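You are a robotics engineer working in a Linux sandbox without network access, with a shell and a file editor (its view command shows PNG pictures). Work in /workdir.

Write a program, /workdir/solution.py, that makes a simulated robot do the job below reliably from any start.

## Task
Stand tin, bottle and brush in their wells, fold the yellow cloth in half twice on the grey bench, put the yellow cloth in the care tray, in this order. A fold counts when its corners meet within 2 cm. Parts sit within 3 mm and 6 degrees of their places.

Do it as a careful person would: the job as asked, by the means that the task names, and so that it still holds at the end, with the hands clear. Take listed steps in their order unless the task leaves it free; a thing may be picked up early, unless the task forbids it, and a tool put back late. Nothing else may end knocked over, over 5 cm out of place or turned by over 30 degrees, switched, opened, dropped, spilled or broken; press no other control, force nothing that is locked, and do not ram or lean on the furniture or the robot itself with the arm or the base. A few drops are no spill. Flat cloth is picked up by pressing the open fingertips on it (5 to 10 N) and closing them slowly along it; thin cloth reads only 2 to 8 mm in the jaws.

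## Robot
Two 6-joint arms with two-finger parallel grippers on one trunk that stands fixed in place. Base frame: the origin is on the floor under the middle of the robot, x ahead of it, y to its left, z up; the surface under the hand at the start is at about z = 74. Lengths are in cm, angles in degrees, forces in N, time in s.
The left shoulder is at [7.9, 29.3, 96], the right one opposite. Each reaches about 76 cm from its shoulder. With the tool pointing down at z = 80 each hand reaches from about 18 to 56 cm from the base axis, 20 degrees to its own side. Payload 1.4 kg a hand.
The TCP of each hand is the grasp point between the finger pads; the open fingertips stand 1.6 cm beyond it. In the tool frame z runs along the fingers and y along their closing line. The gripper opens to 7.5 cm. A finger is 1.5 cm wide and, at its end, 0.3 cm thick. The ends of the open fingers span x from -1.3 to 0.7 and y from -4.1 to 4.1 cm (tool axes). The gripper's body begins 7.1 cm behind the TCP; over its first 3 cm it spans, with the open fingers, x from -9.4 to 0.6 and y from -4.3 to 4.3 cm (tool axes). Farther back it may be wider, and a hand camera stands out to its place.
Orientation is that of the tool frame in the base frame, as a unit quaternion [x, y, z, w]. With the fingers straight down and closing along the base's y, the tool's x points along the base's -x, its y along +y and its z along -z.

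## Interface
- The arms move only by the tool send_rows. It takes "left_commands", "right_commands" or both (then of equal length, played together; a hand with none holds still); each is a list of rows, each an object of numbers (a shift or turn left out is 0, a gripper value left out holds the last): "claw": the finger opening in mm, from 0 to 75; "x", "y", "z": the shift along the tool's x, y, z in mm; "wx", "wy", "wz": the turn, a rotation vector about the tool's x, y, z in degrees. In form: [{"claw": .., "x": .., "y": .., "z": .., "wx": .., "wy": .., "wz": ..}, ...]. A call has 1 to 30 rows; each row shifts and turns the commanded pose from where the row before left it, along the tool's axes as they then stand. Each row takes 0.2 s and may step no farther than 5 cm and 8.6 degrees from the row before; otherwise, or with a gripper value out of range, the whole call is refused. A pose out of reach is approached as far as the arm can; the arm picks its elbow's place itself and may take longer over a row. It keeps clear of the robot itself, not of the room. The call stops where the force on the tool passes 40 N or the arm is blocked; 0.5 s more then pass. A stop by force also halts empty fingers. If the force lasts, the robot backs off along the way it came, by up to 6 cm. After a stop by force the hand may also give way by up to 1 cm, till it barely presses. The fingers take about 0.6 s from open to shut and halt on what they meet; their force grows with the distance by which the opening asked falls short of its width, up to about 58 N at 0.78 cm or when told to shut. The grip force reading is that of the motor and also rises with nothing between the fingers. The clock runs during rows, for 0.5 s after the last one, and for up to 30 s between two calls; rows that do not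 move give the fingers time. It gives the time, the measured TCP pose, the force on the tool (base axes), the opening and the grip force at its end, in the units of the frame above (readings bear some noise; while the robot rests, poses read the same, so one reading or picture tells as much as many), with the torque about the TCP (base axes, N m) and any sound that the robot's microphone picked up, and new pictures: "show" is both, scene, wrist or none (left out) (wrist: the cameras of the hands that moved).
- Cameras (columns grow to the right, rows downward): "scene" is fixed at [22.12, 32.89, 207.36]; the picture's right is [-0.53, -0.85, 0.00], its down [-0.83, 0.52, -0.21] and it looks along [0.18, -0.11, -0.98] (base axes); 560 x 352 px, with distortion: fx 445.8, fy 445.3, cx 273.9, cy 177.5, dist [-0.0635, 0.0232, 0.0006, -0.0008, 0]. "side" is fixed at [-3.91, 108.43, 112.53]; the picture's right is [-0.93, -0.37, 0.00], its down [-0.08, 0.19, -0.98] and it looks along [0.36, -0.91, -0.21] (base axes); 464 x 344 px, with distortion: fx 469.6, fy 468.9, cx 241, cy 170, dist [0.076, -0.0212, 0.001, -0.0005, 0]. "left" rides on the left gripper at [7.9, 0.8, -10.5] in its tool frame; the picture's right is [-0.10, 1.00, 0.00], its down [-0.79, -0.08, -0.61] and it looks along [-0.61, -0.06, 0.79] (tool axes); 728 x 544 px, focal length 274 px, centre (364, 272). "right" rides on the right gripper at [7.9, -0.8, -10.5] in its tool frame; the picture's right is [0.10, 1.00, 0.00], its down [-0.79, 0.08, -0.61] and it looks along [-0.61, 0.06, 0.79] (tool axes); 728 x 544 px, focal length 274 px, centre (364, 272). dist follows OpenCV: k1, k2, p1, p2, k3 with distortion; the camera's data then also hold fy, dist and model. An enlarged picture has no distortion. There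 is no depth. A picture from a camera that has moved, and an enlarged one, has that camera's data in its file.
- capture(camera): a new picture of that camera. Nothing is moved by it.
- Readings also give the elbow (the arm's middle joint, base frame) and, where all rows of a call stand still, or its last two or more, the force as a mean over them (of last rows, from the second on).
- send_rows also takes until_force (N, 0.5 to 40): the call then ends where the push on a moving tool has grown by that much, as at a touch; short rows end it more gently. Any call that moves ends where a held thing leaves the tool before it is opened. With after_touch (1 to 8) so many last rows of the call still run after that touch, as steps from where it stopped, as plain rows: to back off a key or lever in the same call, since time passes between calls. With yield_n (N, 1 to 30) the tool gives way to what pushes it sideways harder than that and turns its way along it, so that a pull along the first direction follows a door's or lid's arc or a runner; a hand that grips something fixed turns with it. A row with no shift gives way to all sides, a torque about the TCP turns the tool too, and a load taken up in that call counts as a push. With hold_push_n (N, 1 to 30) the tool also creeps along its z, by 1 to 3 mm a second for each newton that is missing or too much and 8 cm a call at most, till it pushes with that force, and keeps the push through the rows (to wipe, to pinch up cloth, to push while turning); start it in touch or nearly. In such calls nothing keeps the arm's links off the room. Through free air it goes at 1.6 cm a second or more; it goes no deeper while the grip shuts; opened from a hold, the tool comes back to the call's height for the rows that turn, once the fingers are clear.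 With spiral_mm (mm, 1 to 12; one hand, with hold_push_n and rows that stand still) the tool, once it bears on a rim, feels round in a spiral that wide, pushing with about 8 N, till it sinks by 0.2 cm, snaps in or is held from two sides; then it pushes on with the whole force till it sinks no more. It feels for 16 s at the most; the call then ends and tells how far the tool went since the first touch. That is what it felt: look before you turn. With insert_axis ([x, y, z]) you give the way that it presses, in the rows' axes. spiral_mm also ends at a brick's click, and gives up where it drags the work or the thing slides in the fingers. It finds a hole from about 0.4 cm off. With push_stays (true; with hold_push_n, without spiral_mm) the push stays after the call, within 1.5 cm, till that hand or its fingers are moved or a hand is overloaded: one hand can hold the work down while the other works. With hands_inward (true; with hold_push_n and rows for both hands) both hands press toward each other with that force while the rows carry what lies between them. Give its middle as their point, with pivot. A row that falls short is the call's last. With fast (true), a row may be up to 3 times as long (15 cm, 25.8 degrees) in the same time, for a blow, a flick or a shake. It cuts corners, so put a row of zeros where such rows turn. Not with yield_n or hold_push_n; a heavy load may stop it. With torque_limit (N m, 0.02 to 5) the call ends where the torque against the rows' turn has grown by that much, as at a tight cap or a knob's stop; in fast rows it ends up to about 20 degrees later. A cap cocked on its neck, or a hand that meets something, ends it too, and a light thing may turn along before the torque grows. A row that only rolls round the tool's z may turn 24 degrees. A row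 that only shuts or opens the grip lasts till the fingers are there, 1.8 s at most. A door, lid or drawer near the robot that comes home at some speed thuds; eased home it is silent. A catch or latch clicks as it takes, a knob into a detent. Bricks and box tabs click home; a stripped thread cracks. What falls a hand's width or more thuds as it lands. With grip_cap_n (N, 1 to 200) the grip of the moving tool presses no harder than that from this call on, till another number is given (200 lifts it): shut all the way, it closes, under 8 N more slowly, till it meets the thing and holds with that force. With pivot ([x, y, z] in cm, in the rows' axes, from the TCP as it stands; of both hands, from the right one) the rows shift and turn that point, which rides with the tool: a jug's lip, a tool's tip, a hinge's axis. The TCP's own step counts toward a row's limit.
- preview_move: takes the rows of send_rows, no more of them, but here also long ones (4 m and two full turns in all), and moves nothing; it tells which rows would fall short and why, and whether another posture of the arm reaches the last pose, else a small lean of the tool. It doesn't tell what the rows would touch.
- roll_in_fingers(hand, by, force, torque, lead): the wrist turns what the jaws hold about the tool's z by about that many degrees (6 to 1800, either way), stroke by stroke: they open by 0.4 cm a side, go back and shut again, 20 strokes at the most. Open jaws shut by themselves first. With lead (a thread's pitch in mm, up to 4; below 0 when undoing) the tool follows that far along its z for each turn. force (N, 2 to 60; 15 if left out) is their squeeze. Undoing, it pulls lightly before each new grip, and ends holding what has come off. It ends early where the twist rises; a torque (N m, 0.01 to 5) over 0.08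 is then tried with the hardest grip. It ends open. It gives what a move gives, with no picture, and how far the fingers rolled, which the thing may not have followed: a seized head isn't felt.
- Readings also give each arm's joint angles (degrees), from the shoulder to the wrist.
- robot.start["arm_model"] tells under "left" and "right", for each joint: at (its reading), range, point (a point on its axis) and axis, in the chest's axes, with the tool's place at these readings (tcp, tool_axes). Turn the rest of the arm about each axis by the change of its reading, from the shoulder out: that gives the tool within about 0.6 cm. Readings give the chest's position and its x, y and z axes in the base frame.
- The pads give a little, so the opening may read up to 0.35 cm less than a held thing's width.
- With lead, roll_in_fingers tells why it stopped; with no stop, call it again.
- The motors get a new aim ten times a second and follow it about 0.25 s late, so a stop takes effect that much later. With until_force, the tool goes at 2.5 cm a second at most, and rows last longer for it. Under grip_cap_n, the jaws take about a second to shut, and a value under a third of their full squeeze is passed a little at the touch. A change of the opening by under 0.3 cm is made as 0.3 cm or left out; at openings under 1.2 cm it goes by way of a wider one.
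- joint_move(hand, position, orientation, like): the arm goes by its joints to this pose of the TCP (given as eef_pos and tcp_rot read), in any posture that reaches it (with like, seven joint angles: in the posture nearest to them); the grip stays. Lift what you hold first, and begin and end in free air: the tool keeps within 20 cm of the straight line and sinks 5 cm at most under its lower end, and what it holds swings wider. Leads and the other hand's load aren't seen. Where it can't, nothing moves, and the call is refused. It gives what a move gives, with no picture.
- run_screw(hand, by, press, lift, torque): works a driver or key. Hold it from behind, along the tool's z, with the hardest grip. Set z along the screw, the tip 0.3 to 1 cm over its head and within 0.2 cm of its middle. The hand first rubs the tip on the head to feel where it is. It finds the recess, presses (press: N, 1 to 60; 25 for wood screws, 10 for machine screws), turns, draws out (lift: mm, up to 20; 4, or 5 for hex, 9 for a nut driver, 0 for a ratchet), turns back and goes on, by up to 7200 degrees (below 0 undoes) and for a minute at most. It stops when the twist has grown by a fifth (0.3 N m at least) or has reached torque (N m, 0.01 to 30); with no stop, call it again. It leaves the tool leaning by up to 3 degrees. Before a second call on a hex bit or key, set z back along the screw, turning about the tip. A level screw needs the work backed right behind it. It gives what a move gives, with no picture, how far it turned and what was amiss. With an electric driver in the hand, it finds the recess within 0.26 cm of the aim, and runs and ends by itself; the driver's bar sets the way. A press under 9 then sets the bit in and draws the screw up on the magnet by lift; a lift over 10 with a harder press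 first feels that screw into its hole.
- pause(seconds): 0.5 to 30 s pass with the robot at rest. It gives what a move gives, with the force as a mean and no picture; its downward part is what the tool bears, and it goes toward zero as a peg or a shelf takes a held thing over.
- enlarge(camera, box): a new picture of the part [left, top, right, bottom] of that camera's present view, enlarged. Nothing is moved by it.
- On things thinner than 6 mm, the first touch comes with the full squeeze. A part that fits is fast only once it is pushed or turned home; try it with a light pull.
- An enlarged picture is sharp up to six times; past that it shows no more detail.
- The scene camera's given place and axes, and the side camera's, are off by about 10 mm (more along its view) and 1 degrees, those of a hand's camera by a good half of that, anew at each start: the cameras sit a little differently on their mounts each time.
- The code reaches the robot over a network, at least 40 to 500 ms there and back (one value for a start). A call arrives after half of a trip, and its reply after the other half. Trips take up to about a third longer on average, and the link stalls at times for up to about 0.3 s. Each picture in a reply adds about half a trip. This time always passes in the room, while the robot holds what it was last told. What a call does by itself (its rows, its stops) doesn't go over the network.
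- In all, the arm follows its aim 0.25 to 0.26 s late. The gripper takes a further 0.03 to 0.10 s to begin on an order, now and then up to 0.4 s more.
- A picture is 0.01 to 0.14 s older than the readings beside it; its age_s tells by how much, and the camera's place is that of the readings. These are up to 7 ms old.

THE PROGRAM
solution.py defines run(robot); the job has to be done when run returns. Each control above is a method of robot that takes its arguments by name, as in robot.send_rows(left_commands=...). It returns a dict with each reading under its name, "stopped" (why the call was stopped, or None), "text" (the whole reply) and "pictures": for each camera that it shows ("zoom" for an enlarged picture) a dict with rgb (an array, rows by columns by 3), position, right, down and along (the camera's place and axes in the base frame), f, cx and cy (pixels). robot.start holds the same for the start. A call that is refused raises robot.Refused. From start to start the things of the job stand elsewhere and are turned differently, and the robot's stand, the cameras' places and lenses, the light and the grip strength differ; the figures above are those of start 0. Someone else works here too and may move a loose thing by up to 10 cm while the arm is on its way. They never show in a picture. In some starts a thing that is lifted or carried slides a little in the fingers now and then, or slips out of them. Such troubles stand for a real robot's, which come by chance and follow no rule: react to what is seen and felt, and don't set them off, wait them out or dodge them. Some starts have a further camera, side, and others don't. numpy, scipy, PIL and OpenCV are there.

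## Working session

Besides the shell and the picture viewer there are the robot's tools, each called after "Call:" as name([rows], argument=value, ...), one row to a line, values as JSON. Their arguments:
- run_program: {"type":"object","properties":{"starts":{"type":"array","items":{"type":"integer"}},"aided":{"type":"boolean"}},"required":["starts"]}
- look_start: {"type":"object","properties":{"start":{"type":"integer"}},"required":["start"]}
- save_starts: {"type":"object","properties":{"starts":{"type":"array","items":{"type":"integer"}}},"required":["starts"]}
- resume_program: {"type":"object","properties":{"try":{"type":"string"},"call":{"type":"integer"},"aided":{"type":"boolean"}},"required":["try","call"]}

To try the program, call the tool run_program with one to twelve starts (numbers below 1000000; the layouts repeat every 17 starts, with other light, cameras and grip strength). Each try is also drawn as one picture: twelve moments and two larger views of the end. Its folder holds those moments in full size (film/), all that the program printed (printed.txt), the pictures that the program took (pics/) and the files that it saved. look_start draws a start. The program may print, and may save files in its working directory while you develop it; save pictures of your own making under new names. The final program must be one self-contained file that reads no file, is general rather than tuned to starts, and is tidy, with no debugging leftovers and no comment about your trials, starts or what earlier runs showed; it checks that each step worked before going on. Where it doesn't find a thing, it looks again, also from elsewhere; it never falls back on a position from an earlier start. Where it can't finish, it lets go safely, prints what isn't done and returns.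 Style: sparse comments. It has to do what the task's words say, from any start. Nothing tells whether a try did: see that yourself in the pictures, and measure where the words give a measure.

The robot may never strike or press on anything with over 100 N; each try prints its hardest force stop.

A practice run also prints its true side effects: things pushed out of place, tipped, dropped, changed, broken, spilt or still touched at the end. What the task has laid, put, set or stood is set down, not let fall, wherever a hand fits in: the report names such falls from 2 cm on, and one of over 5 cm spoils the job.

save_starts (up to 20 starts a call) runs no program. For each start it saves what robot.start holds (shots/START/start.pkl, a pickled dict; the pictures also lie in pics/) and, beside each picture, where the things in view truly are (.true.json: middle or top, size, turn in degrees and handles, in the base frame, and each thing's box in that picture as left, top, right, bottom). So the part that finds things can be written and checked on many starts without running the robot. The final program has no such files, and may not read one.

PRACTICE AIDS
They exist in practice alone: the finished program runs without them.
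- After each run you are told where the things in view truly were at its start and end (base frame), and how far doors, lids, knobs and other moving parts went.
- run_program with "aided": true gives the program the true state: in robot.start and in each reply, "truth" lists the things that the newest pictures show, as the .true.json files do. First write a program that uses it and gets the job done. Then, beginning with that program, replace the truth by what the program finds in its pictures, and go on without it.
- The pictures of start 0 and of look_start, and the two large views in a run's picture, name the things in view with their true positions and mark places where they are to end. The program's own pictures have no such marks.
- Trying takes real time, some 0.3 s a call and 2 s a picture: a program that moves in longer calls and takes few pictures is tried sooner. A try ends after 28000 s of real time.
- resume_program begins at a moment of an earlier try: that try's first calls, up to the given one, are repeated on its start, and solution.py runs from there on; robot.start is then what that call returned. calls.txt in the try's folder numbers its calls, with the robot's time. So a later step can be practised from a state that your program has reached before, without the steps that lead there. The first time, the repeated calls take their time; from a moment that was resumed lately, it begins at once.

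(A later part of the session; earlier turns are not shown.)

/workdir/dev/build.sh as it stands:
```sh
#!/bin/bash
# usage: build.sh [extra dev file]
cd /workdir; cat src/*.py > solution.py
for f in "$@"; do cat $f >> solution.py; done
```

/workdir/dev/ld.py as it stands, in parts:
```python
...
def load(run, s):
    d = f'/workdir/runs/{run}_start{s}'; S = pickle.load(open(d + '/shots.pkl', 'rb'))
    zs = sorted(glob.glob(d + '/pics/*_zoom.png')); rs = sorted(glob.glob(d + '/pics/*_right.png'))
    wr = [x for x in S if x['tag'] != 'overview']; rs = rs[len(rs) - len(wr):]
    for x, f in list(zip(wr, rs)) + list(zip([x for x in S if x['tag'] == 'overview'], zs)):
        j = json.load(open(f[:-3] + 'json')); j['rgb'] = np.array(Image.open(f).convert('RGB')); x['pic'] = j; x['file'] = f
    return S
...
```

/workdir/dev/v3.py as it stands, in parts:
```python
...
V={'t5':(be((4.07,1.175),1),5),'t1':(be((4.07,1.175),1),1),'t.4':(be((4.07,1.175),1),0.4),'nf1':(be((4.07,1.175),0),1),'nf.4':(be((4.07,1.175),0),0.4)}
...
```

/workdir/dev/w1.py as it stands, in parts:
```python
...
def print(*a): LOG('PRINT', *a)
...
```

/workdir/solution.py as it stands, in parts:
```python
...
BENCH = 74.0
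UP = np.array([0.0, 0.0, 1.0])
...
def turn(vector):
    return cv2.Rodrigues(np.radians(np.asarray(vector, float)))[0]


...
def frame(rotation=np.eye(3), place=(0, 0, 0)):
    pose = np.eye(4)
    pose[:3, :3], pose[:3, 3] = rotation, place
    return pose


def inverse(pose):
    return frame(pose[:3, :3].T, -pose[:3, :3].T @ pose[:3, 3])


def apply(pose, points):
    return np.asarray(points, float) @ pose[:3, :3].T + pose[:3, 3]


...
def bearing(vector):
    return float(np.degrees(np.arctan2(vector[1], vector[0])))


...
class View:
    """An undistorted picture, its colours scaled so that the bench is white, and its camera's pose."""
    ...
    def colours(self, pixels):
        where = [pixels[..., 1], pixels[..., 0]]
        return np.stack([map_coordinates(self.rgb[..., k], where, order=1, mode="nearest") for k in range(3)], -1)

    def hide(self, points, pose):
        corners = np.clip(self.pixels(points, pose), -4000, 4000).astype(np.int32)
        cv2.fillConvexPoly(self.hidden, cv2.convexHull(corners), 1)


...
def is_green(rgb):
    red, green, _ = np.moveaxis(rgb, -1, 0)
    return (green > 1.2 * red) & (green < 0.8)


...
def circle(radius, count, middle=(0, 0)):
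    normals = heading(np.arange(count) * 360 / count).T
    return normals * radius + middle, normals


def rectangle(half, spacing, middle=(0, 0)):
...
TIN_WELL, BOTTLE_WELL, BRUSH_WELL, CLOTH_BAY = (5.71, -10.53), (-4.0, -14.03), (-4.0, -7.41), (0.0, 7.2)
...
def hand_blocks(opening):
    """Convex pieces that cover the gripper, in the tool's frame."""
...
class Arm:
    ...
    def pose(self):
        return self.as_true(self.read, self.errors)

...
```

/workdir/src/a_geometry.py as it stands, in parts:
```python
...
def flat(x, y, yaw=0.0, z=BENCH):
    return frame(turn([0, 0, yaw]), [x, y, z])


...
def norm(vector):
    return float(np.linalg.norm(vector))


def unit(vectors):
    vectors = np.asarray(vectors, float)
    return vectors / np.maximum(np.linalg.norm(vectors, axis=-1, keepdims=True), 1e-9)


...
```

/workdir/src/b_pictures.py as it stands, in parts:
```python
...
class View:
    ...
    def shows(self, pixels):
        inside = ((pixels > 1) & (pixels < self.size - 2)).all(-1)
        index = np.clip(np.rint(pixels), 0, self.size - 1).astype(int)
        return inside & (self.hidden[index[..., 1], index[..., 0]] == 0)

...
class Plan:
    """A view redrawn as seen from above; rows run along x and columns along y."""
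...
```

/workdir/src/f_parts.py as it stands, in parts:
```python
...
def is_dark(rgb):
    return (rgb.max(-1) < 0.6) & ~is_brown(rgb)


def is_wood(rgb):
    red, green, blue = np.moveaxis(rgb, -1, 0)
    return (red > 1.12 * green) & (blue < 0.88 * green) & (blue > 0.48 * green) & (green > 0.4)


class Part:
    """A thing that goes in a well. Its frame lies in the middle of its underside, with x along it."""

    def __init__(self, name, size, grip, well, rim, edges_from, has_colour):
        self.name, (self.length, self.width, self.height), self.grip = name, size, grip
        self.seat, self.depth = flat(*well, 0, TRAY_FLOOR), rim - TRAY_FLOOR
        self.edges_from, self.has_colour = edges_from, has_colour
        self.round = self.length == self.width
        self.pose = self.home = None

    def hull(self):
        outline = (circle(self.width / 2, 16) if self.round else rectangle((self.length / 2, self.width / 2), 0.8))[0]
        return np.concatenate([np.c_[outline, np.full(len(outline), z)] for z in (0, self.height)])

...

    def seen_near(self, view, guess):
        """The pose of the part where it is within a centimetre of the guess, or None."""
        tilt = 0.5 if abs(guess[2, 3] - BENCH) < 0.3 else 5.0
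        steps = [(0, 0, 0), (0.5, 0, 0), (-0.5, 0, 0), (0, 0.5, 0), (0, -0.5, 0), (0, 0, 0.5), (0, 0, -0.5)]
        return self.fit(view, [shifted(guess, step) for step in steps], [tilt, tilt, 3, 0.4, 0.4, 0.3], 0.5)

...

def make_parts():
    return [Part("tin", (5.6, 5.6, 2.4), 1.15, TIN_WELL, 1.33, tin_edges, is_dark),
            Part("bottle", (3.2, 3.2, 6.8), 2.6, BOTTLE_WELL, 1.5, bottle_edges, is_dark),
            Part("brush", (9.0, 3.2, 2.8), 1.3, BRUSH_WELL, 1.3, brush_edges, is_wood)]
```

```bash
cd /workdir; for d in runs/028_start{20,21,41,5} runs/045_start{51,53,60,61,65,66}; do echo "== $d"; grep -nE "^PICK_UP|left the tool|^SPOT|^CARRY.*False" $d/dbg.txt | grep -B1 -A2 "left the tool" | sed -E 's/real=[0-9.]* //; s/F=.*w=/w=/' | cut -c1-170; done 2>/dev/null | head -90
```

```text
== runs/028_start20
49:PICK_UP tin [ 0.    0.38 -0.07] w 5.44
51:  #41 send_rows t=59.8 {'right_commands': 19} r p=[63.49, -34.33, 80.73] w=0.00 g=16 stopped in row 19 (right hand): the held thing left the tool; the commanded pose i
52:CARRY tin False
56:SPOT tin [ 0.24 -0.17  0.07]
70:PICK_UP bottle [-0.13  0.11 -0.05] w 3.09
73:  #60 send_rows t=89.0 {'right_commands': 3} r p=[53.7, -38.13, 82.65] w=0.44 g=0 stopped in row 1 (right hand): the held thing left the tool; the commanded pose is no
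74:CARRY bottle False
78:SPOT bottle None
== runs/028_start21
138:PICK_UP brush [-0.05  0.14  0.06] w 3.14
139:  #109 send_rows t=146.2 {'right_commands': 5} r p=[40.33, -25.11, 80.89] w=0.00 g=27 stopped in row 5 (right hand): the held thing left the tool; the commanded pose 
140:CARRY brush False
144:SPOT brush None
== runs/028_start41
49:PICK_UP tin [-0.13  0.3   0.09] w 5.46
51:  #41 send_rows t=54.6 {'right_commands': 17} r p=[51.04, -25.15, 81.52] w=1.49 g=0 stopped in row 8 (right hand): the held thing left the tool; the commanded pose is 
52:CARRY tin False
56:SPOT tin None
== runs/028_start5
135:PICK_UP brush [-0.17  0.23 -0.07] w 3.13
142:  #114 send_rows t=143.6 {'right_commands': 6} r p=[53.65, -31.56, 79.05] w=1.12 g=0 stopped in row 6 (right hand): the held thing left the tool; the commanded pose i
150:SPOT brush [ 1.08 -0.11  0.22]
168:PICK_UP brush [-0.02  0.09  0.04] w 3.13
== runs/045_start51
135:PICK_UP tin [-0.03  0.47  0.22] w 5.40
136:  #111 send_rows t=148.3 {'right_commands': 5} r p=[28.59, -2.16, 80.79] w=3.41 g=0 stopped in row 5 (right hand): the held thing left the tool; the commanded pose is
137:CARRY tin False
141:SPOT tin [-0.02  0.59  0.03]
== runs/045_start53
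149:PICK_UP brush [ 0.05 -0.    0.17] w 3.14
152:  #124 send_rows t=151.5 {'right_commands': 9} r p=[47.32, -26.41, 80.89] w=0.00 g=22 stopped in row 7 (right hand): the held thing left the tool; the commanded pose 
153:CARRY brush False
157:SPOT brush [-0.41 -0.04  0.24]
== runs/045_start60
119:PICK_UP brush [-0.03  0.19  0.04] w 3.10
282:  #233 send_rows t=297.5 {'left_commands': 5} l p=[34.15, 22.13, 75.71] w=3.19 g=0 stopped in row 5 (left hand): the held thing left the tool; the commanded pose is n
== runs/045_start61
138:PICK_UP brush [ 0.06  0.05 -0.01] w 3.11
141:  #114 send_rows t=158.2 {'right_commands': 9} r p=[48.47, -26.17, 81.55] w=0.00 g=45 stopped in row 8 (right hand): the held thing left the tool; the commanded pose 
142:CARRY brush False
146:SPOT brush [-0.29 -0.04  0.29]
== runs/045_start65
111:PICK_UP brush [0.04 0.09 0.02] w 3.11
310:  #251 send_rows t=344.6 {'right_commands': 3} r p=[39.21, 8.4, 76.28] w=1.08 g=37 stopped in row 3 (right hand): the held thing left the tool; the commanded pose is 
== runs/045_start66
142:PICK_UP brush [ 0.06 -0.09  0.03] w 3.12
144:  #115 send_rows t=143.7 {'right_commands': 6} r p=[35.53, -26.76, 80.77] w=0.94 g=0 stopped in row 6 (right hand): the held thing left the tool; the commanded pose i
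145:CARRY brush False
149:SPOT brush [ 0.01  0.04 -0.01]
163:PICK_UP brush [-0.06 -0.    0.1 ] w 3.12
380:  #313 send_rows t=417.6 {'right_commands': 3} r p=[40.1, 6.66, 75.91] w=1.06 g=44 stopped in row 3 (right hand): the held thing left the tool; the commanded pose is 
```

```bash
cd /workdir; for s in 20 21 41 33; do grep -n -m1 -B3 "SPOT .* None" runs/028_start$s/dbg.txt | grep capture | cut -c1-40; done; python3 - <<'E'
import pickle,glob,numpy as np,cv2
ims=[]
for s,name in ((20,'leather cream bottle'),(21,'wooden polishing brush'),(41,'green wax tin'),(33,'leather cream bottle')):
    d=f'runs/028_start{s}'; S=pickle.load(open(d+'/shots.pkl','rb')); fs=sorted(glob.glob(d+'/pics/*_right.png'))[-len(S):]
    ks=[k for k,x in enumerate(S) if (x['truth'][name].get('tilt') or 0)>15]
    print(s,len(S),len(fs),ks,{k:v for k,v in S[-1]['truth'][name].items() if k!='box'})
    row=[]
    for k in (ks+ks+ks+ks)[:5]:
        x=S[k]; im=cv2.imread(fs[k]); c=np.array(x['truth'][name]['centre']); c=x['TW'][:3,:3]@c+x['TW'][:3,3]
        q=x['cam'][:3,:3].T@(c-x['cam'][:3,3]); u=q[:2]/q[2]*274+[364,272]; h=max(30,274*7/q[2])
        row.append(cv2.resize(cv2.getRectSubPix(im,(int(2*h),int(2*h)),tuple(u.astype(float))),(260,260),interpolation=cv2.INTER_CUBIC))
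    ims.append(np.hstack(row))
cv2.imwrite('t.png',np.vstack(ims))
E
```

```text
77-  #63 capture t=93.7 real=1.4 {'camer
40-  #31 capture t=37.0 real=1.8 {'camer
55-  #44 capture t=58.6 real=1.1 {'camer
142-  #114 capture t=194.2 real=1.2 {'ca
20 22 22 [14, 15, 16, 17, 18, 19, 20, 21] {'name': 'leather cream bottle', 'centre': [50.8, -36.3, 76.8], 'size': [3.2, 3.2, 6.8], 'yaw': -153.0, 'tilt': 110, 'foot_top_z': [73.5, 80.0]}
21 48 48 [29, 30, 31, 32, 33, 34, 35, 36, 37, 38, 39, 40, 41, 42, 43, 44, 45, 46, 47] {'name': 'wooden polishing brush', 'centre': [38.3, -27.7, 75.6], 'size': [3.2, 9.0, 2.8], 'yaw': -136.0, 'tilt': 90, 'foot_top_z': [74.0, 77.2]}
41 18 18 [10, 11, 12, 13, 14, 15, 16, 17] {'name': 'green wax tin', 'centre': [49.3, -22.7, 76.8], 'size': [5.6, 5.6, 2.4], 'yaw': -98.0, 'tilt': 27, 'foot_top_z': [74.3, 79.3]}
33 34 34 [26, 27, 28, 29, 30, 31, 32, 33] {'name': 'leather cream bottle', 'centre': [50.9, -41.2, 76.7], 'size': [3.2, 3.2, 6.8], 'yaw': -155.0, 'tilt': 112, 'foot_top_z': [73.5, 80.0]}
```

View /workdir/t.png

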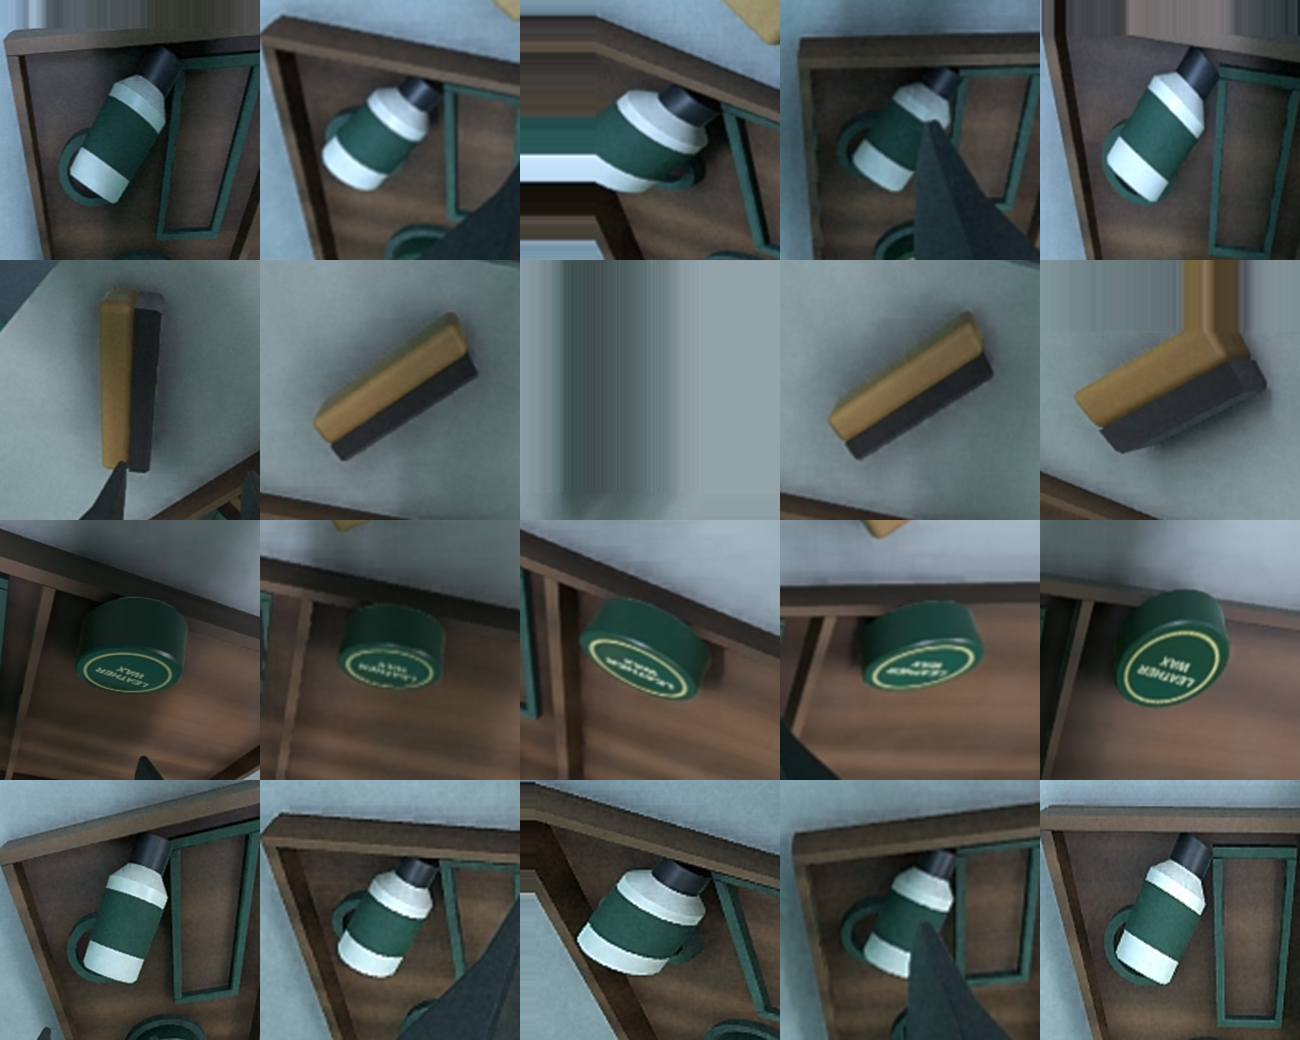

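```bash
cd /workdir; python3 - <<'E'
p='src/f_parts.py'; s=open(p).read()
s=s.replace('''class Part:
    """A thing''','''GREEN, WOOD, BLACK, WHITE = range(4)


def round_skin(*profile):
    """Rows of place, area vector and colour on a turned shape, from its profile's radii, heights and colours."""
    rows = []
    for (radius, z, colour), (to_radius, to_z, _) in zip(profile, profile[1:]):
        count = int(np.hypot(to_radius - radius, to_z - z) / 0.6) + 1
        out, up = (to_radius - radius) / count, (to_z - z) / count
        for step in np.arange(count) + 0.5:
            points, normals = circle(radius + step * out, int(9 * (radius + step * out)) + 3)
            one, arc = np.ones(len(points)), 2 * np.pi * (radius + step * out) / len(points)
            rows.append(np.c_[points, (z + step * up) * one, arc * up * normals, -arc * out * one, colour * one])
    return np.concatenate(rows)


def block_skin(half, z, to_z, colour):
    """The same for a block's sides and for its face at to_z."""
    points, normals = rectangle(half, 0.7)
    grid, rise = np.mgrid[-0.92:0.93:12j, -0.75:0.76:4j].reshape(2, -1).T * half, to_z - z
    face = np.c_[grid, np.tile([to_z, 0, 0, np.sign(rise) * 4 * np.prod(half) / len(grid), colour], (len(grid), 1))]
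    one, area = np.ones(len(points)), abs(rise) * 4 * sum(half) / len(points) / 3
    return np.concatenate([face] + [np.c_[points, (z + share * rise) * one, area * normals, 0 * one, colour * one]
                                    for share in (0.17, 0.5, 0.83)])


def colour_votes(view):
    """How far each pixel speaks for each of the parts' colours, or against it."""
    green = is_green(view.rgb)
    masks = [green, is_wood(view.rgb), is_dark(view.rgb) & ~green, 0.7 * (view.rgb.min(-1) > 0.55)]
    votes = [cv2.GaussianBlur(2 * np.float32(mask) - 1, (0, 0), 1.5) * (view.hidden == 0) for mask in masks]
    return np.pad(np.array(votes)[:, 1:-1, 1:-1], ((0, 0), (1, 1), (1, 1)))


class Part:
    """A thing''')
s=s.replace("def __init__(self, name, size, grip, well, rim, edges_from, has_colour):","def __init__(self, name, size, grip, well, rim, edges_from, has_colour, skin):")
s=s.replace("self.edges_from, self.has_colour = edges_from, has_colour","self.edges_from, self.has_colour, self.skin = edges_from, has_colour, skin")
s=s.replace('''    def seen_near(self, view, guess):''','''    def matches(self, view, votes, rotations, middles):
        """For poses given by rotation and middle, the area that the view shows in the part's colours, and the whole area."""
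        to_camera = inverse(view.pose)
        rotations = (to_camera[:3, :3] @ rotations).transpose(0, 2, 1).astype(np.float32)
        points = np.float32(self.skin[:, :3] - self.height / 2 * UP) @ rotations + np.float32(apply(to_camera, middles))[:, None]
        depth = np.maximum(points[..., 2], 1)
        areas = np.maximum(-(np.float32(self.skin[:, 3:6]) @ rotations * points).sum(-1), 0) / depth ** 3
        pixels = np.clip(points[..., :2] / depth[..., None] * view.focal + view.centre + 0.5, 0, view.size - 1).astype(int)
        scale = (view.pose[2, 3] - BENCH) ** 2
        return scale * (areas * votes[self.skin[:, 6].astype(int), pixels[..., 1], pixels[..., 0]]).sum(1), scale * areas.sum(1)

    def search_fallen(self, views, places):
        """The pose of the part, lying any way up near one of these places, or None."""
        rng, votes = np.random.default_rng(0), [colour_votes(view) for view in views]

        def match(rotations, middles):
            return np.sum([self.matches(view, vote, rotations, middles) for view, vote in zip(views, votes)], 0)

        rotations = Rotation.random(4000, random_state=0).as_matrix()
        middles = places[rng.integers(len(places), size=4000)] + rng.normal(size=(4000, 3)) * 0.6
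        for kept, spread in ((80, 1.0), (40, 0.7), (20, 0.5), (12, 0.3), (6, 0.2), (3, 0.1), (3, 0.05)):
            best = np.argsort(-match(rotations, middles)[0])[:kept]
            changes = rng.normal(size=(40, kept, 6)) * spread * (np.arange(40) > 0)[:, None, None]
            rotations = Rotation.from_rotvec(0.35 * changes[..., :3].reshape(-1, 3)).as_matrix() @ np.tile(rotations[best], (40, 1, 1))
            middles = (middles[best] + 0.8 * changes[..., 3:]).reshape(-1, 3)
            middles[:, 2] = np.clip(middles[:, 2], BENCH + 1, BENCH + 5)
            best = match(rotations, middles)[0].reshape(40, kept).argmax(0) * kept + np.arange(kept)
            rotations, middles = rotations[best], middles[best]
        suited, whole = match(rotations, middles)
        best = suited.argmax()
        self.share = suited[best] / max(whole[best], 1e-6)
        if suited[best] <= 0.3 * whole[best]:
            return None
        flipped = self.round and self.height < self.width and rotations[best, 2, 2] < 0
        return frame(rotations[best] @ turn([180 * flipped, 0, 0]), middles[best]) @ frame(place=-self.height / 2 * UP)

    def seen_near(self, view, guess):''')
a=s.index('def make_parts')
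s=s[:a]+'''def make_parts():
    tin = round_skin((0, 0, GREEN), (2.75, 0, GREEN), (2.75, 2.4, GREEN), (0, 2.4, None))
    bottle = round_skin((0, 0, WHITE), (1.62, 0, WHITE), (1.62, 1.35, GREEN), (1.62, 3.89, WHITE), (1.62, 4.6, WHITE),
                        (0.92, 5.34, BLACK), (0.92, 6.75, BLACK), (0, 6.75, None))
    brush = np.r_[block_skin((4.4, 1.5), 1.35, 2.7, WOOD), block_skin((4.36, 1.44), 1.35, 0, BLACK)]
    return [Part("tin", (5.6, 5.6, 2.4), 1.15, TIN_WELL, 1.33, tin_edges, is_dark, tin),
            Part("bottle", (3.2, 3.2, 6.8), 2.6, BOTTLE_WELL, 1.5, bottle_edges, is_dark, bottle),
            Part("brush", (9.0, 3.2, 2.8), 1.3, BRUSH_WELL, 1.3, brush_edges, is_wood, brush)]


'''
open(p,'w').write(s)
E
dev/build.sh; cat > dev/f1.py <<'E'
import sys,pickle,glob,time; sys.path.insert(0,'/workdir')
from solution import *
np.set_printoptions(precision=2,suppress=True,linewidth=200)
NAMES = dict(tin='green wax tin', bottle='leather cream bottle', brush='wooden polishing brush')
def shots(d):
    S=[x for x in pickle.load(open(d+'/shots.pkl','rb')) if x['tag']=='right']; fs=sorted(glob.glob(d+'/pics/*_right.png'))[-len(S):]
    for x,f in zip(S,fs): x['f']=f
    return S
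def view_of(x):
    v=View(dict(rgb=cv2.imread(x['f'])[...,::-1],f=274,cx=364,cy=272),x['cam'])
    for b in hand_blocks(x['opening']): v.hide(b,x['tool'])
    return v
def centre(x,p): return apply(x['TW'],x['truth'][NAMES[p.name]]['centre'])
if __name__=='__main__':
    P={p.name:p for p in make_parts()}; print([len(p.skin) for p in P.values()])
    for s,name,ks in ((20,'bottle',(14,15,17,18)),(21,'brush',(29,30,32,33)),(41,'tin',(10,11,12,13,14)),(33,'bottle',(26,27,29,30))):
        S=shots(f'runs/028_start{s}'); p=P[name]; c=centre(S[ks[0]],p); V=[view_of(S[k]) for k in ks]
        print(s,name,S[ks[0]]['truth'][NAMES[name]]['tilt'])
        for vs in [[v] for v in V]+[V[:2],V[1:]]:
            t=time.time(); r=p.search_fallen(vs,c+np.random.default_rng(1).uniform(-2,2,(50,3))*[1,1,0.3])
            print('  ',len(vs),'%.2f'%p.share,None if r is None else (apply(r,p.height/2*UP)-c,round(np.degrees(np.arccos(r[2,2]))),round(bearing(r[:3,2]))),'%.1fs'%(time.time()-t))
E
python3 dev/f1.py
```

```text
[285, 275, 288]
20 bottle 110
   1 0.52 (array([-0.25, -0.19,  0.36]), 113, 142) 0.2s
   1 0.52 (array([ 0.66, -0.55, -1.06]), 115, 142) 0.2s
   1 0.33 (array([-0.51, -0.14,  0.41]), 122, 140) 0.2s
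   1 0.61 (array([-0.33, -0.17,  0.21]), 112, 143) 0.2s
   2 0.51 (array([-0.04, -0.14, -0.19]), 113, 139) 0.4s
   3 0.50 (array([-0.14, -0.18, -0.07]), 116, 141) 0.6s
21 brush 90
   1 0.79 (array([0.02, 1.28, 1.65]), 109, -115) 0.3s
   1 0.81 (array([-0.16,  0.23,  1.39]), 96, -140) 0.2s
   1 0.79 (array([-0.4 ,  0.18,  1.6 ]), 95, -139) 0.2s
   1 0.85 (array([-0.14,  0.98,  1.22]), 98, -127) 0.2s
   2 0.83 (array([-0.1 ,  0.74,  0.81]), 106, -135) 0.4s
   3 0.84 (array([-0.06,  0.37,  0.07]), 92, -137) 0.7s
41 tin 27
   1 0.81 (array([-0.32, -0.15,  0.57]), 36, -5) 0.2s
   1 0.77 (array([ 0.45,  0.27, -0.97]), 29, -7) 0.2s
   1 0.62 (array([ 0.72, -0.35, -1.  ]), 32, -2) 0.2s
   1 0.63 (array([ 0.3 ,  0.8 , -0.77]), 33, 1) 0.2s
   1 0.67 (array([ 0.13,  0.12, -0.9 ]), 26, -121) 0.2s
   2 0.77 (array([ 0.13,  0.03, -0.1 ]), 29, -1) 0.4s
   4 0.57 (array([-0.01,  0.08, -0.14]), 32, -3) 0.9s
33 bottle 112
   1 0.63 (array([ 0.01, -0.02,  0.37]), 117, 150) 0.2s
   1 0.54 (array([ 0.84, -0.13, -0.9 ]), 117, 146) 0.2s
   1 0.32 (array([0.03, 0.32, 0.09]), 121, 146) 0.2s
   1 0.63 (array([-0.16,  0.02,  0.52]), 117, 149) 0.2s
   2 0.59 (array([ 0.22,  0.  , -0.33]), 115, 149) 0.4s
   3 0.51 (array([ 0.1 , -0.03, -0.3 ]), 115, 147) 0.6s
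```

```bash
cd /workdir; python3 - <<'E'
p='src/f_parts.py'; s=open(p).read()
s=s.replace('''    def matches(self''','''    def likely_places(self, view, middle, radius):
        """Places around a middle where the view shows a patch of the part's main colour."""
        plan = Plan(view, middle[:2] - radius, middle[:2] + radius, BENCH + 2.5, 0.4)
        colour = (is_green if self.round else is_wood)(plan.rgb) & plan.seen
        places = plan.places[cv2.blur(np.float32(colour), (5, 5)) > 0.55]
        return np.c_[places, np.full(len(places), BENCH + 2.5)]

    def matches(self''')
open(p,'w').write(s)
E
dev/build.sh; cat > dev/f2.py <<'E'
import sys; sys.path.insert(0,'/workdir/dev')
from f1 import *
P=make_parts()
def true_pose(x,p):
    t=x['truth'][NAMES[p.name]]; c=centre(x,p); return flat(c[0],c[1],t['yaw']+90,c[2]-p.height/2)
for d in sorted(glob.glob('runs/028_*')+glob.glob('runs/045_*'))[int(sys.argv[1])::2]:
    S=shots(d); out=[]
    for p in P:
        ks=[k for k,x in enumerate(S) if k>1 and x['opening']>4.2 and abs(x['opening']-5.45)>0.2 and not x['truth'][NAMES[p.name]].get('tilt')]
        def good(k):
            x=S[k]; q=apply(inverse(x['cam']),centre(x,p)); u=q[:2]/q[2]
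            return 12<norm(q)<30 and abs(u[0])<1.1 and -0.8<u[1]<-0.1
        ks=[k for k in ks if good(k)]
        for k in ks[:1]+ks[-1:]:
            x=S[k]; v=view_of(x); c=centre(x,p)
            for o in P:
                if o is not p: v.hide(1.1*o.hull(),true_pose(x,o))
            pl=p.likely_places(v,c,14); p.share=0
            r=p.search_fallen([v],pl) if len(pl) else None
            a='%.2f'%p.share+(' --' if r is None else ' d%.1f t%d'%(norm(apply(r,p.height/2*UP)-c),np.degrees(np.arccos(r[2,2]))))
            v.hide(1.15*p.hull(),true_pose(x,p)); pl=p.likely_places(v,c,14); p.share=0
            if len(pl): p.search_fallen([v],pl)
            out.append('%s %s (%.2f)'%(p.name[:2],a,p.share))
    print(d[5:],' | '.join(out),flush=True)
E
(python3 dev/f2.py 0 > /tmp/a.txt & python3 dev/f2.py 1 > /tmp/b.txt; wait); cat /tmp/a.txt /tmp/b.txt
```

```text
028_start1 ti 0.57 d0.1 t8 (0.04) | ti 0.64 d0.7 t45 (0.05) | bo 0.44 d11.2 t99 (0.44) | bo 0.30 -- (0.00) | br 0.99 d11.6 t59 (1.00) | br 0.99 d10.2 t47 (0.99)
028_start21 ti 0.18 -- (0.11) | ti 0.67 d1.8 t39 (0.00) | bo 0.40 d5.7 t135 (0.40) | bo 0.27 -- (0.00) | br 0.83 d2.7 t36 (0.73) | br 0.86 d12.9 t56 (0.86)
028_start33 ti 0.70 d0.3 t1 (0.00) | ti 0.73 d3.9 t40 (0.00) | bo 0.45 d0.4 t8 (0.40) | bo 0.44 d13.7 t120 (0.36) | br 0.66 d4.0 t45 (1.00) | br 0.91 d1.2 t37 (0.78)
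028_start41 ti 0.15 -- (0.07) | ti 0.83 d2.8 t47 (0.18) | bo 0.00 -- (0.00) | bo 0.41 d17.8 t120 (0.41) | br 0.85 d0.8 t14 (0.74) | br 0.94 d2.6 t45 (0.79)
045_start51 ti 0.33 d13.3 t85 (0.30) | ti 0.84 d2.5 t34 (0.00) | bo 0.39 d3.8 t137 (0.39) | bo 0.40 d5.2 t134 (0.00) | br 0.80 d0.8 t16 (0.96) | br 1.00 d10.5 t41 (1.00)
045_start53 ti 0.43 d16.9 t82 (0.47) | ti 0.70 d2.3 t42 (0.00) | bo 0.45 d12.9 t97 (0.46) | bo 0.34 d0.8 t29 (0.00) | br 0.99 d8.5 t55 (0.96) | br 0.94 d10.6 t57 (0.98)
045_start57 ti 0.67 d0.7 t5 (0.00) | ti 0.65 d1.0 t47 (0.67) | bo 0.44 d7.8 t119 (0.43) | bo 0.28 -- (0.00) | br 0.86 d0.6 t3 (0.77) | br 0.99 d10.3 t46 (0.99)
045_start61 ti 0.73 d15.6 t55 (0.77) | ti 0.73 d1.8 t33 (0.00) | bo 0.45 d13.3 t127 (0.45) | bo 0.40 d5.2 t129 (0.40) | br 0.40 d3.9 t103 (0.48) | br 1.00 d11.0 t43 (0.99)
045_start64 ti 0.60 d9.3 t78 (0.58) | ti 0.79 d2.4 t29 (0.00) | bo 0.39 d5.6 t142 (0.00) | bo 0.36 d1.4 t34 (0.00) | br 0.92 d1.9 t12 (1.00) | br 1.00 d11.0 t48 (0.99)
045_start66 ti 0.81 d13.9 t64 (0.77) | ti 0.66 d2.4 t36 (-0.10) | bo 0.38 d5.5 t155 (0.23) | bo 0.31 d1.0 t33 (0.00) | br 0.33 d3.6 t36 (1.00) | br 0.98 d11.4 t40 (0.99)
028_start20 ti 0.72 d8.9 t72 (0.84) | ti 0.58 d4.1 t49 (0.01) | bo 0.33 d4.0 t126 (0.39) | bo 0.39 d5.6 t155 (0.09) | br 0.86 d2.3 t58 (0.33) | br 0.92 d2.0 t17 (0.53)
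028_start26 ti 0.28 -- (0.36) | ti 0.71 d2.3 t29 (0.00) | bo 0.00 -- (0.00) | bo 0.40 d6.5 t126 (0.00) | br 0.88 d6.6 t166 (0.54) | br 0.97 d14.3 t46 (0.93)
028_start34 ti 0.85 d15.1 t56 (0.78) | ti 0.74 d2.1 t39 (0.00) | bo 0.39 d2.1 t6 (0.39) | bo 0.40 d5.9 t131 (0.00) | br 0.93 d0.6 t41 (0.77) | br 0.96 d9.4 t39 (0.90)
028_start5 ti 0.44 d3.3 t55 (-0.35) | ti 0.61 d1.7 t37 (-0.03) | bo 0.42 d15.4 t111 (0.40) | bo 0.27 -- (0.00) | br 1.00 d11.3 t55 (1.00) | br 0.94 d10.7 t57 (0.97)
045_start52 ti 0.56 d1.0 t57 (0.10) | ti 0.68 d1.3 t48 (0.06) | bo 0.43 d10.1 t98 (0.42) | bo 0.40 d5.5 t128 (0.00) | br 0.98 d10.0 t56 (0.97) | br 0.97 d9.8 t54 (0.97)
045_start54 ti 0.61 d3.0 t37 (0.39) | ti 0.66 d0.9 t48 (0.01) | bo 0.31 d4.9 t126 (0.39) | bo 0.31 d0.9 t33 (0.00) | br 0.89 d2.4 t16 (0.21) | br 0.80 d10.6 t75 (0.96)
045_start60 ti 0.77 d12.4 t80 (0.82) | ti 0.72 d2.5 t37 (0.63) | bo 0.24 -- (0.24) | bo 0.34 d0.9 t25 (0.00) | br 0.53 d1.3 t7 (0.83) | br 0.93 d13.9 t47 (0.94)
045_start63 ti 0.74 d16.7 t81 (0.77) | ti 0.82 d2.5 t29 (0.00) | bo 0.17 -- (0.17) | bo 0.32 d1.0 t30 (0.00) | br 0.73 d0.5 t11 (0.96) | br 0.91 d11.4 t43 (0.95)
045_start65 ti 0.68 d14.4 t55 (0.79) | ti 0.67 d2.3 t37 (0.00) | bo 0.49 d1.7 t5 (0.40) | bo 0.39 d5.4 t134 (0.00) | br 0.86 d2.7 t14 (0.99) | br 0.98 d10.7 t53 (0.98)
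045_start67 ti 0.09 -- (0.07) | ti 0.75 d1.8 t14 (0.01) | bo 0.52 d0.3 t4 (0.40) | bo 0.45 d0.2 t1 (0.00) | br 0.76 d3.2 t35 (0.99) | br 0.94 d11.5 t44 (0.97)
```

```bash
cd /workdir; cat > dev/f3.py <<'E'
import sys; sys.path.insert(0,'/workdir/dev')
from f1 import *
P=make_parts()
def true_pose(x,p):
    t=x['truth'][NAMES[p.name]]; c=centre(x,p); return flat(c[0],c[1],t['yaw']+90,c[2]-p.height/2)
data={}
crops=[]
for d in sorted(glob.glob('runs/028_*')+glob.glob('runs/045_*')):
    S=shots(d)
    for k,x in enumerate(S[:32]):
        if k<5 or k%2 or any(x['truth'][n].get('tilt') for n in NAMES.values()): continue
        v=view_of(x)
        for p in P:
            T=true_pose(x,p); pts=apply(T,p.skin[:,:3]); n=unit(p.skin[:,3:6]@T[:3,:3].T); e=unit(v.pose[:3,3]-pts)
            if norm(T[:3,3]-v.pose[:3,3])>26: continue
            u=v.pixels(pts); ok=v.shows(u)&((n*e).sum(1)>0.45)&(p.skin[:,2]>0.5)
            for c in range(4):
                m=ok&(p.skin[:,6]==c)
                if m.sum()>5: data.setdefault((p.name,c),[]).append(np.median(v.colours(u[m]),0))
        g=np.mgrid[-8:8.1:4,-1:16:4].reshape(2,-1).T; u=v.pixels(np.c_[g,np.full(len(g),.6)],x['tray']); ok=v.shows(u)
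        data.setdefault(('tray',0),[]).extend(v.colours(u[ok]))
im=np.full((500,1500,3),255,np.uint8)
col={('tin',0):(0,160,0),('bottle',0):(0,255,120),('bottle',2):(255,0,0),('bottle',3):(180,180,180),('brush',1):(0,180,255),('brush',2):(0,0,0),('tray',0):(60,60,200)}
for k in col:
    a=np.log(np.maximum(np.array(data[k]),.01)); f=np.c_[a[:,0]-a[:,1],a[:,2]-a[:,1],a[:,1]]
    print(k,len(f),np.percentile(f,[3,50,97],axis=0).T.round(2).tolist())
    for r,b,g in f[::1+len(f)//700]:
        cv2.circle(im,(int(250+r*230),int(150-b*330)),2,col[k],-1); cv2.circle(im,(int(750+r*230),int(80-g*150)),2,col[k],-1); cv2.circle(im,(int(1350+b*330),int(80-g*150)),2,col[k],-1)
cv2.imwrite('t.png',im)
E
python3 dev/f3.py
```

```text
('tin', 0) 88 [[-1.17, -0.53, -0.06], [-0.51, -0.32, -0.14], [-2.07, -1.3, -0.83]]
('bottle', 0) 57 [[-0.96, -0.6, -0.42], [-0.28, -0.17, -0.11], [-1.72, -1.37, -1.07]]
('bottle', 2) 75 [[-0.74, -0.23, -0.09], [-0.14, 0.03, 0.13], [-2.7, -2.0, -1.23]]
('bottle', 3) 77 [[-0.17, 0.01, 0.07], [-0.12, -0.04, -0.01], [-0.62, -0.15, 0.2]]
('brush', 1) 81 [[0.15, 0.28, 0.33], [-0.53, -0.43, -0.33], [-1.29, -0.54, -0.15]]
('brush', 2) 38 [[-0.19, 0.02, 0.2], [-0.31, -0.11, 0.11], [-2.06, -1.65, -1.2]]
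('tray', 0) 2818 [[0.24, 0.32, 0.38], [-0.34, -0.25, -0.14], [-1.29, -0.81, -0.49]]
```

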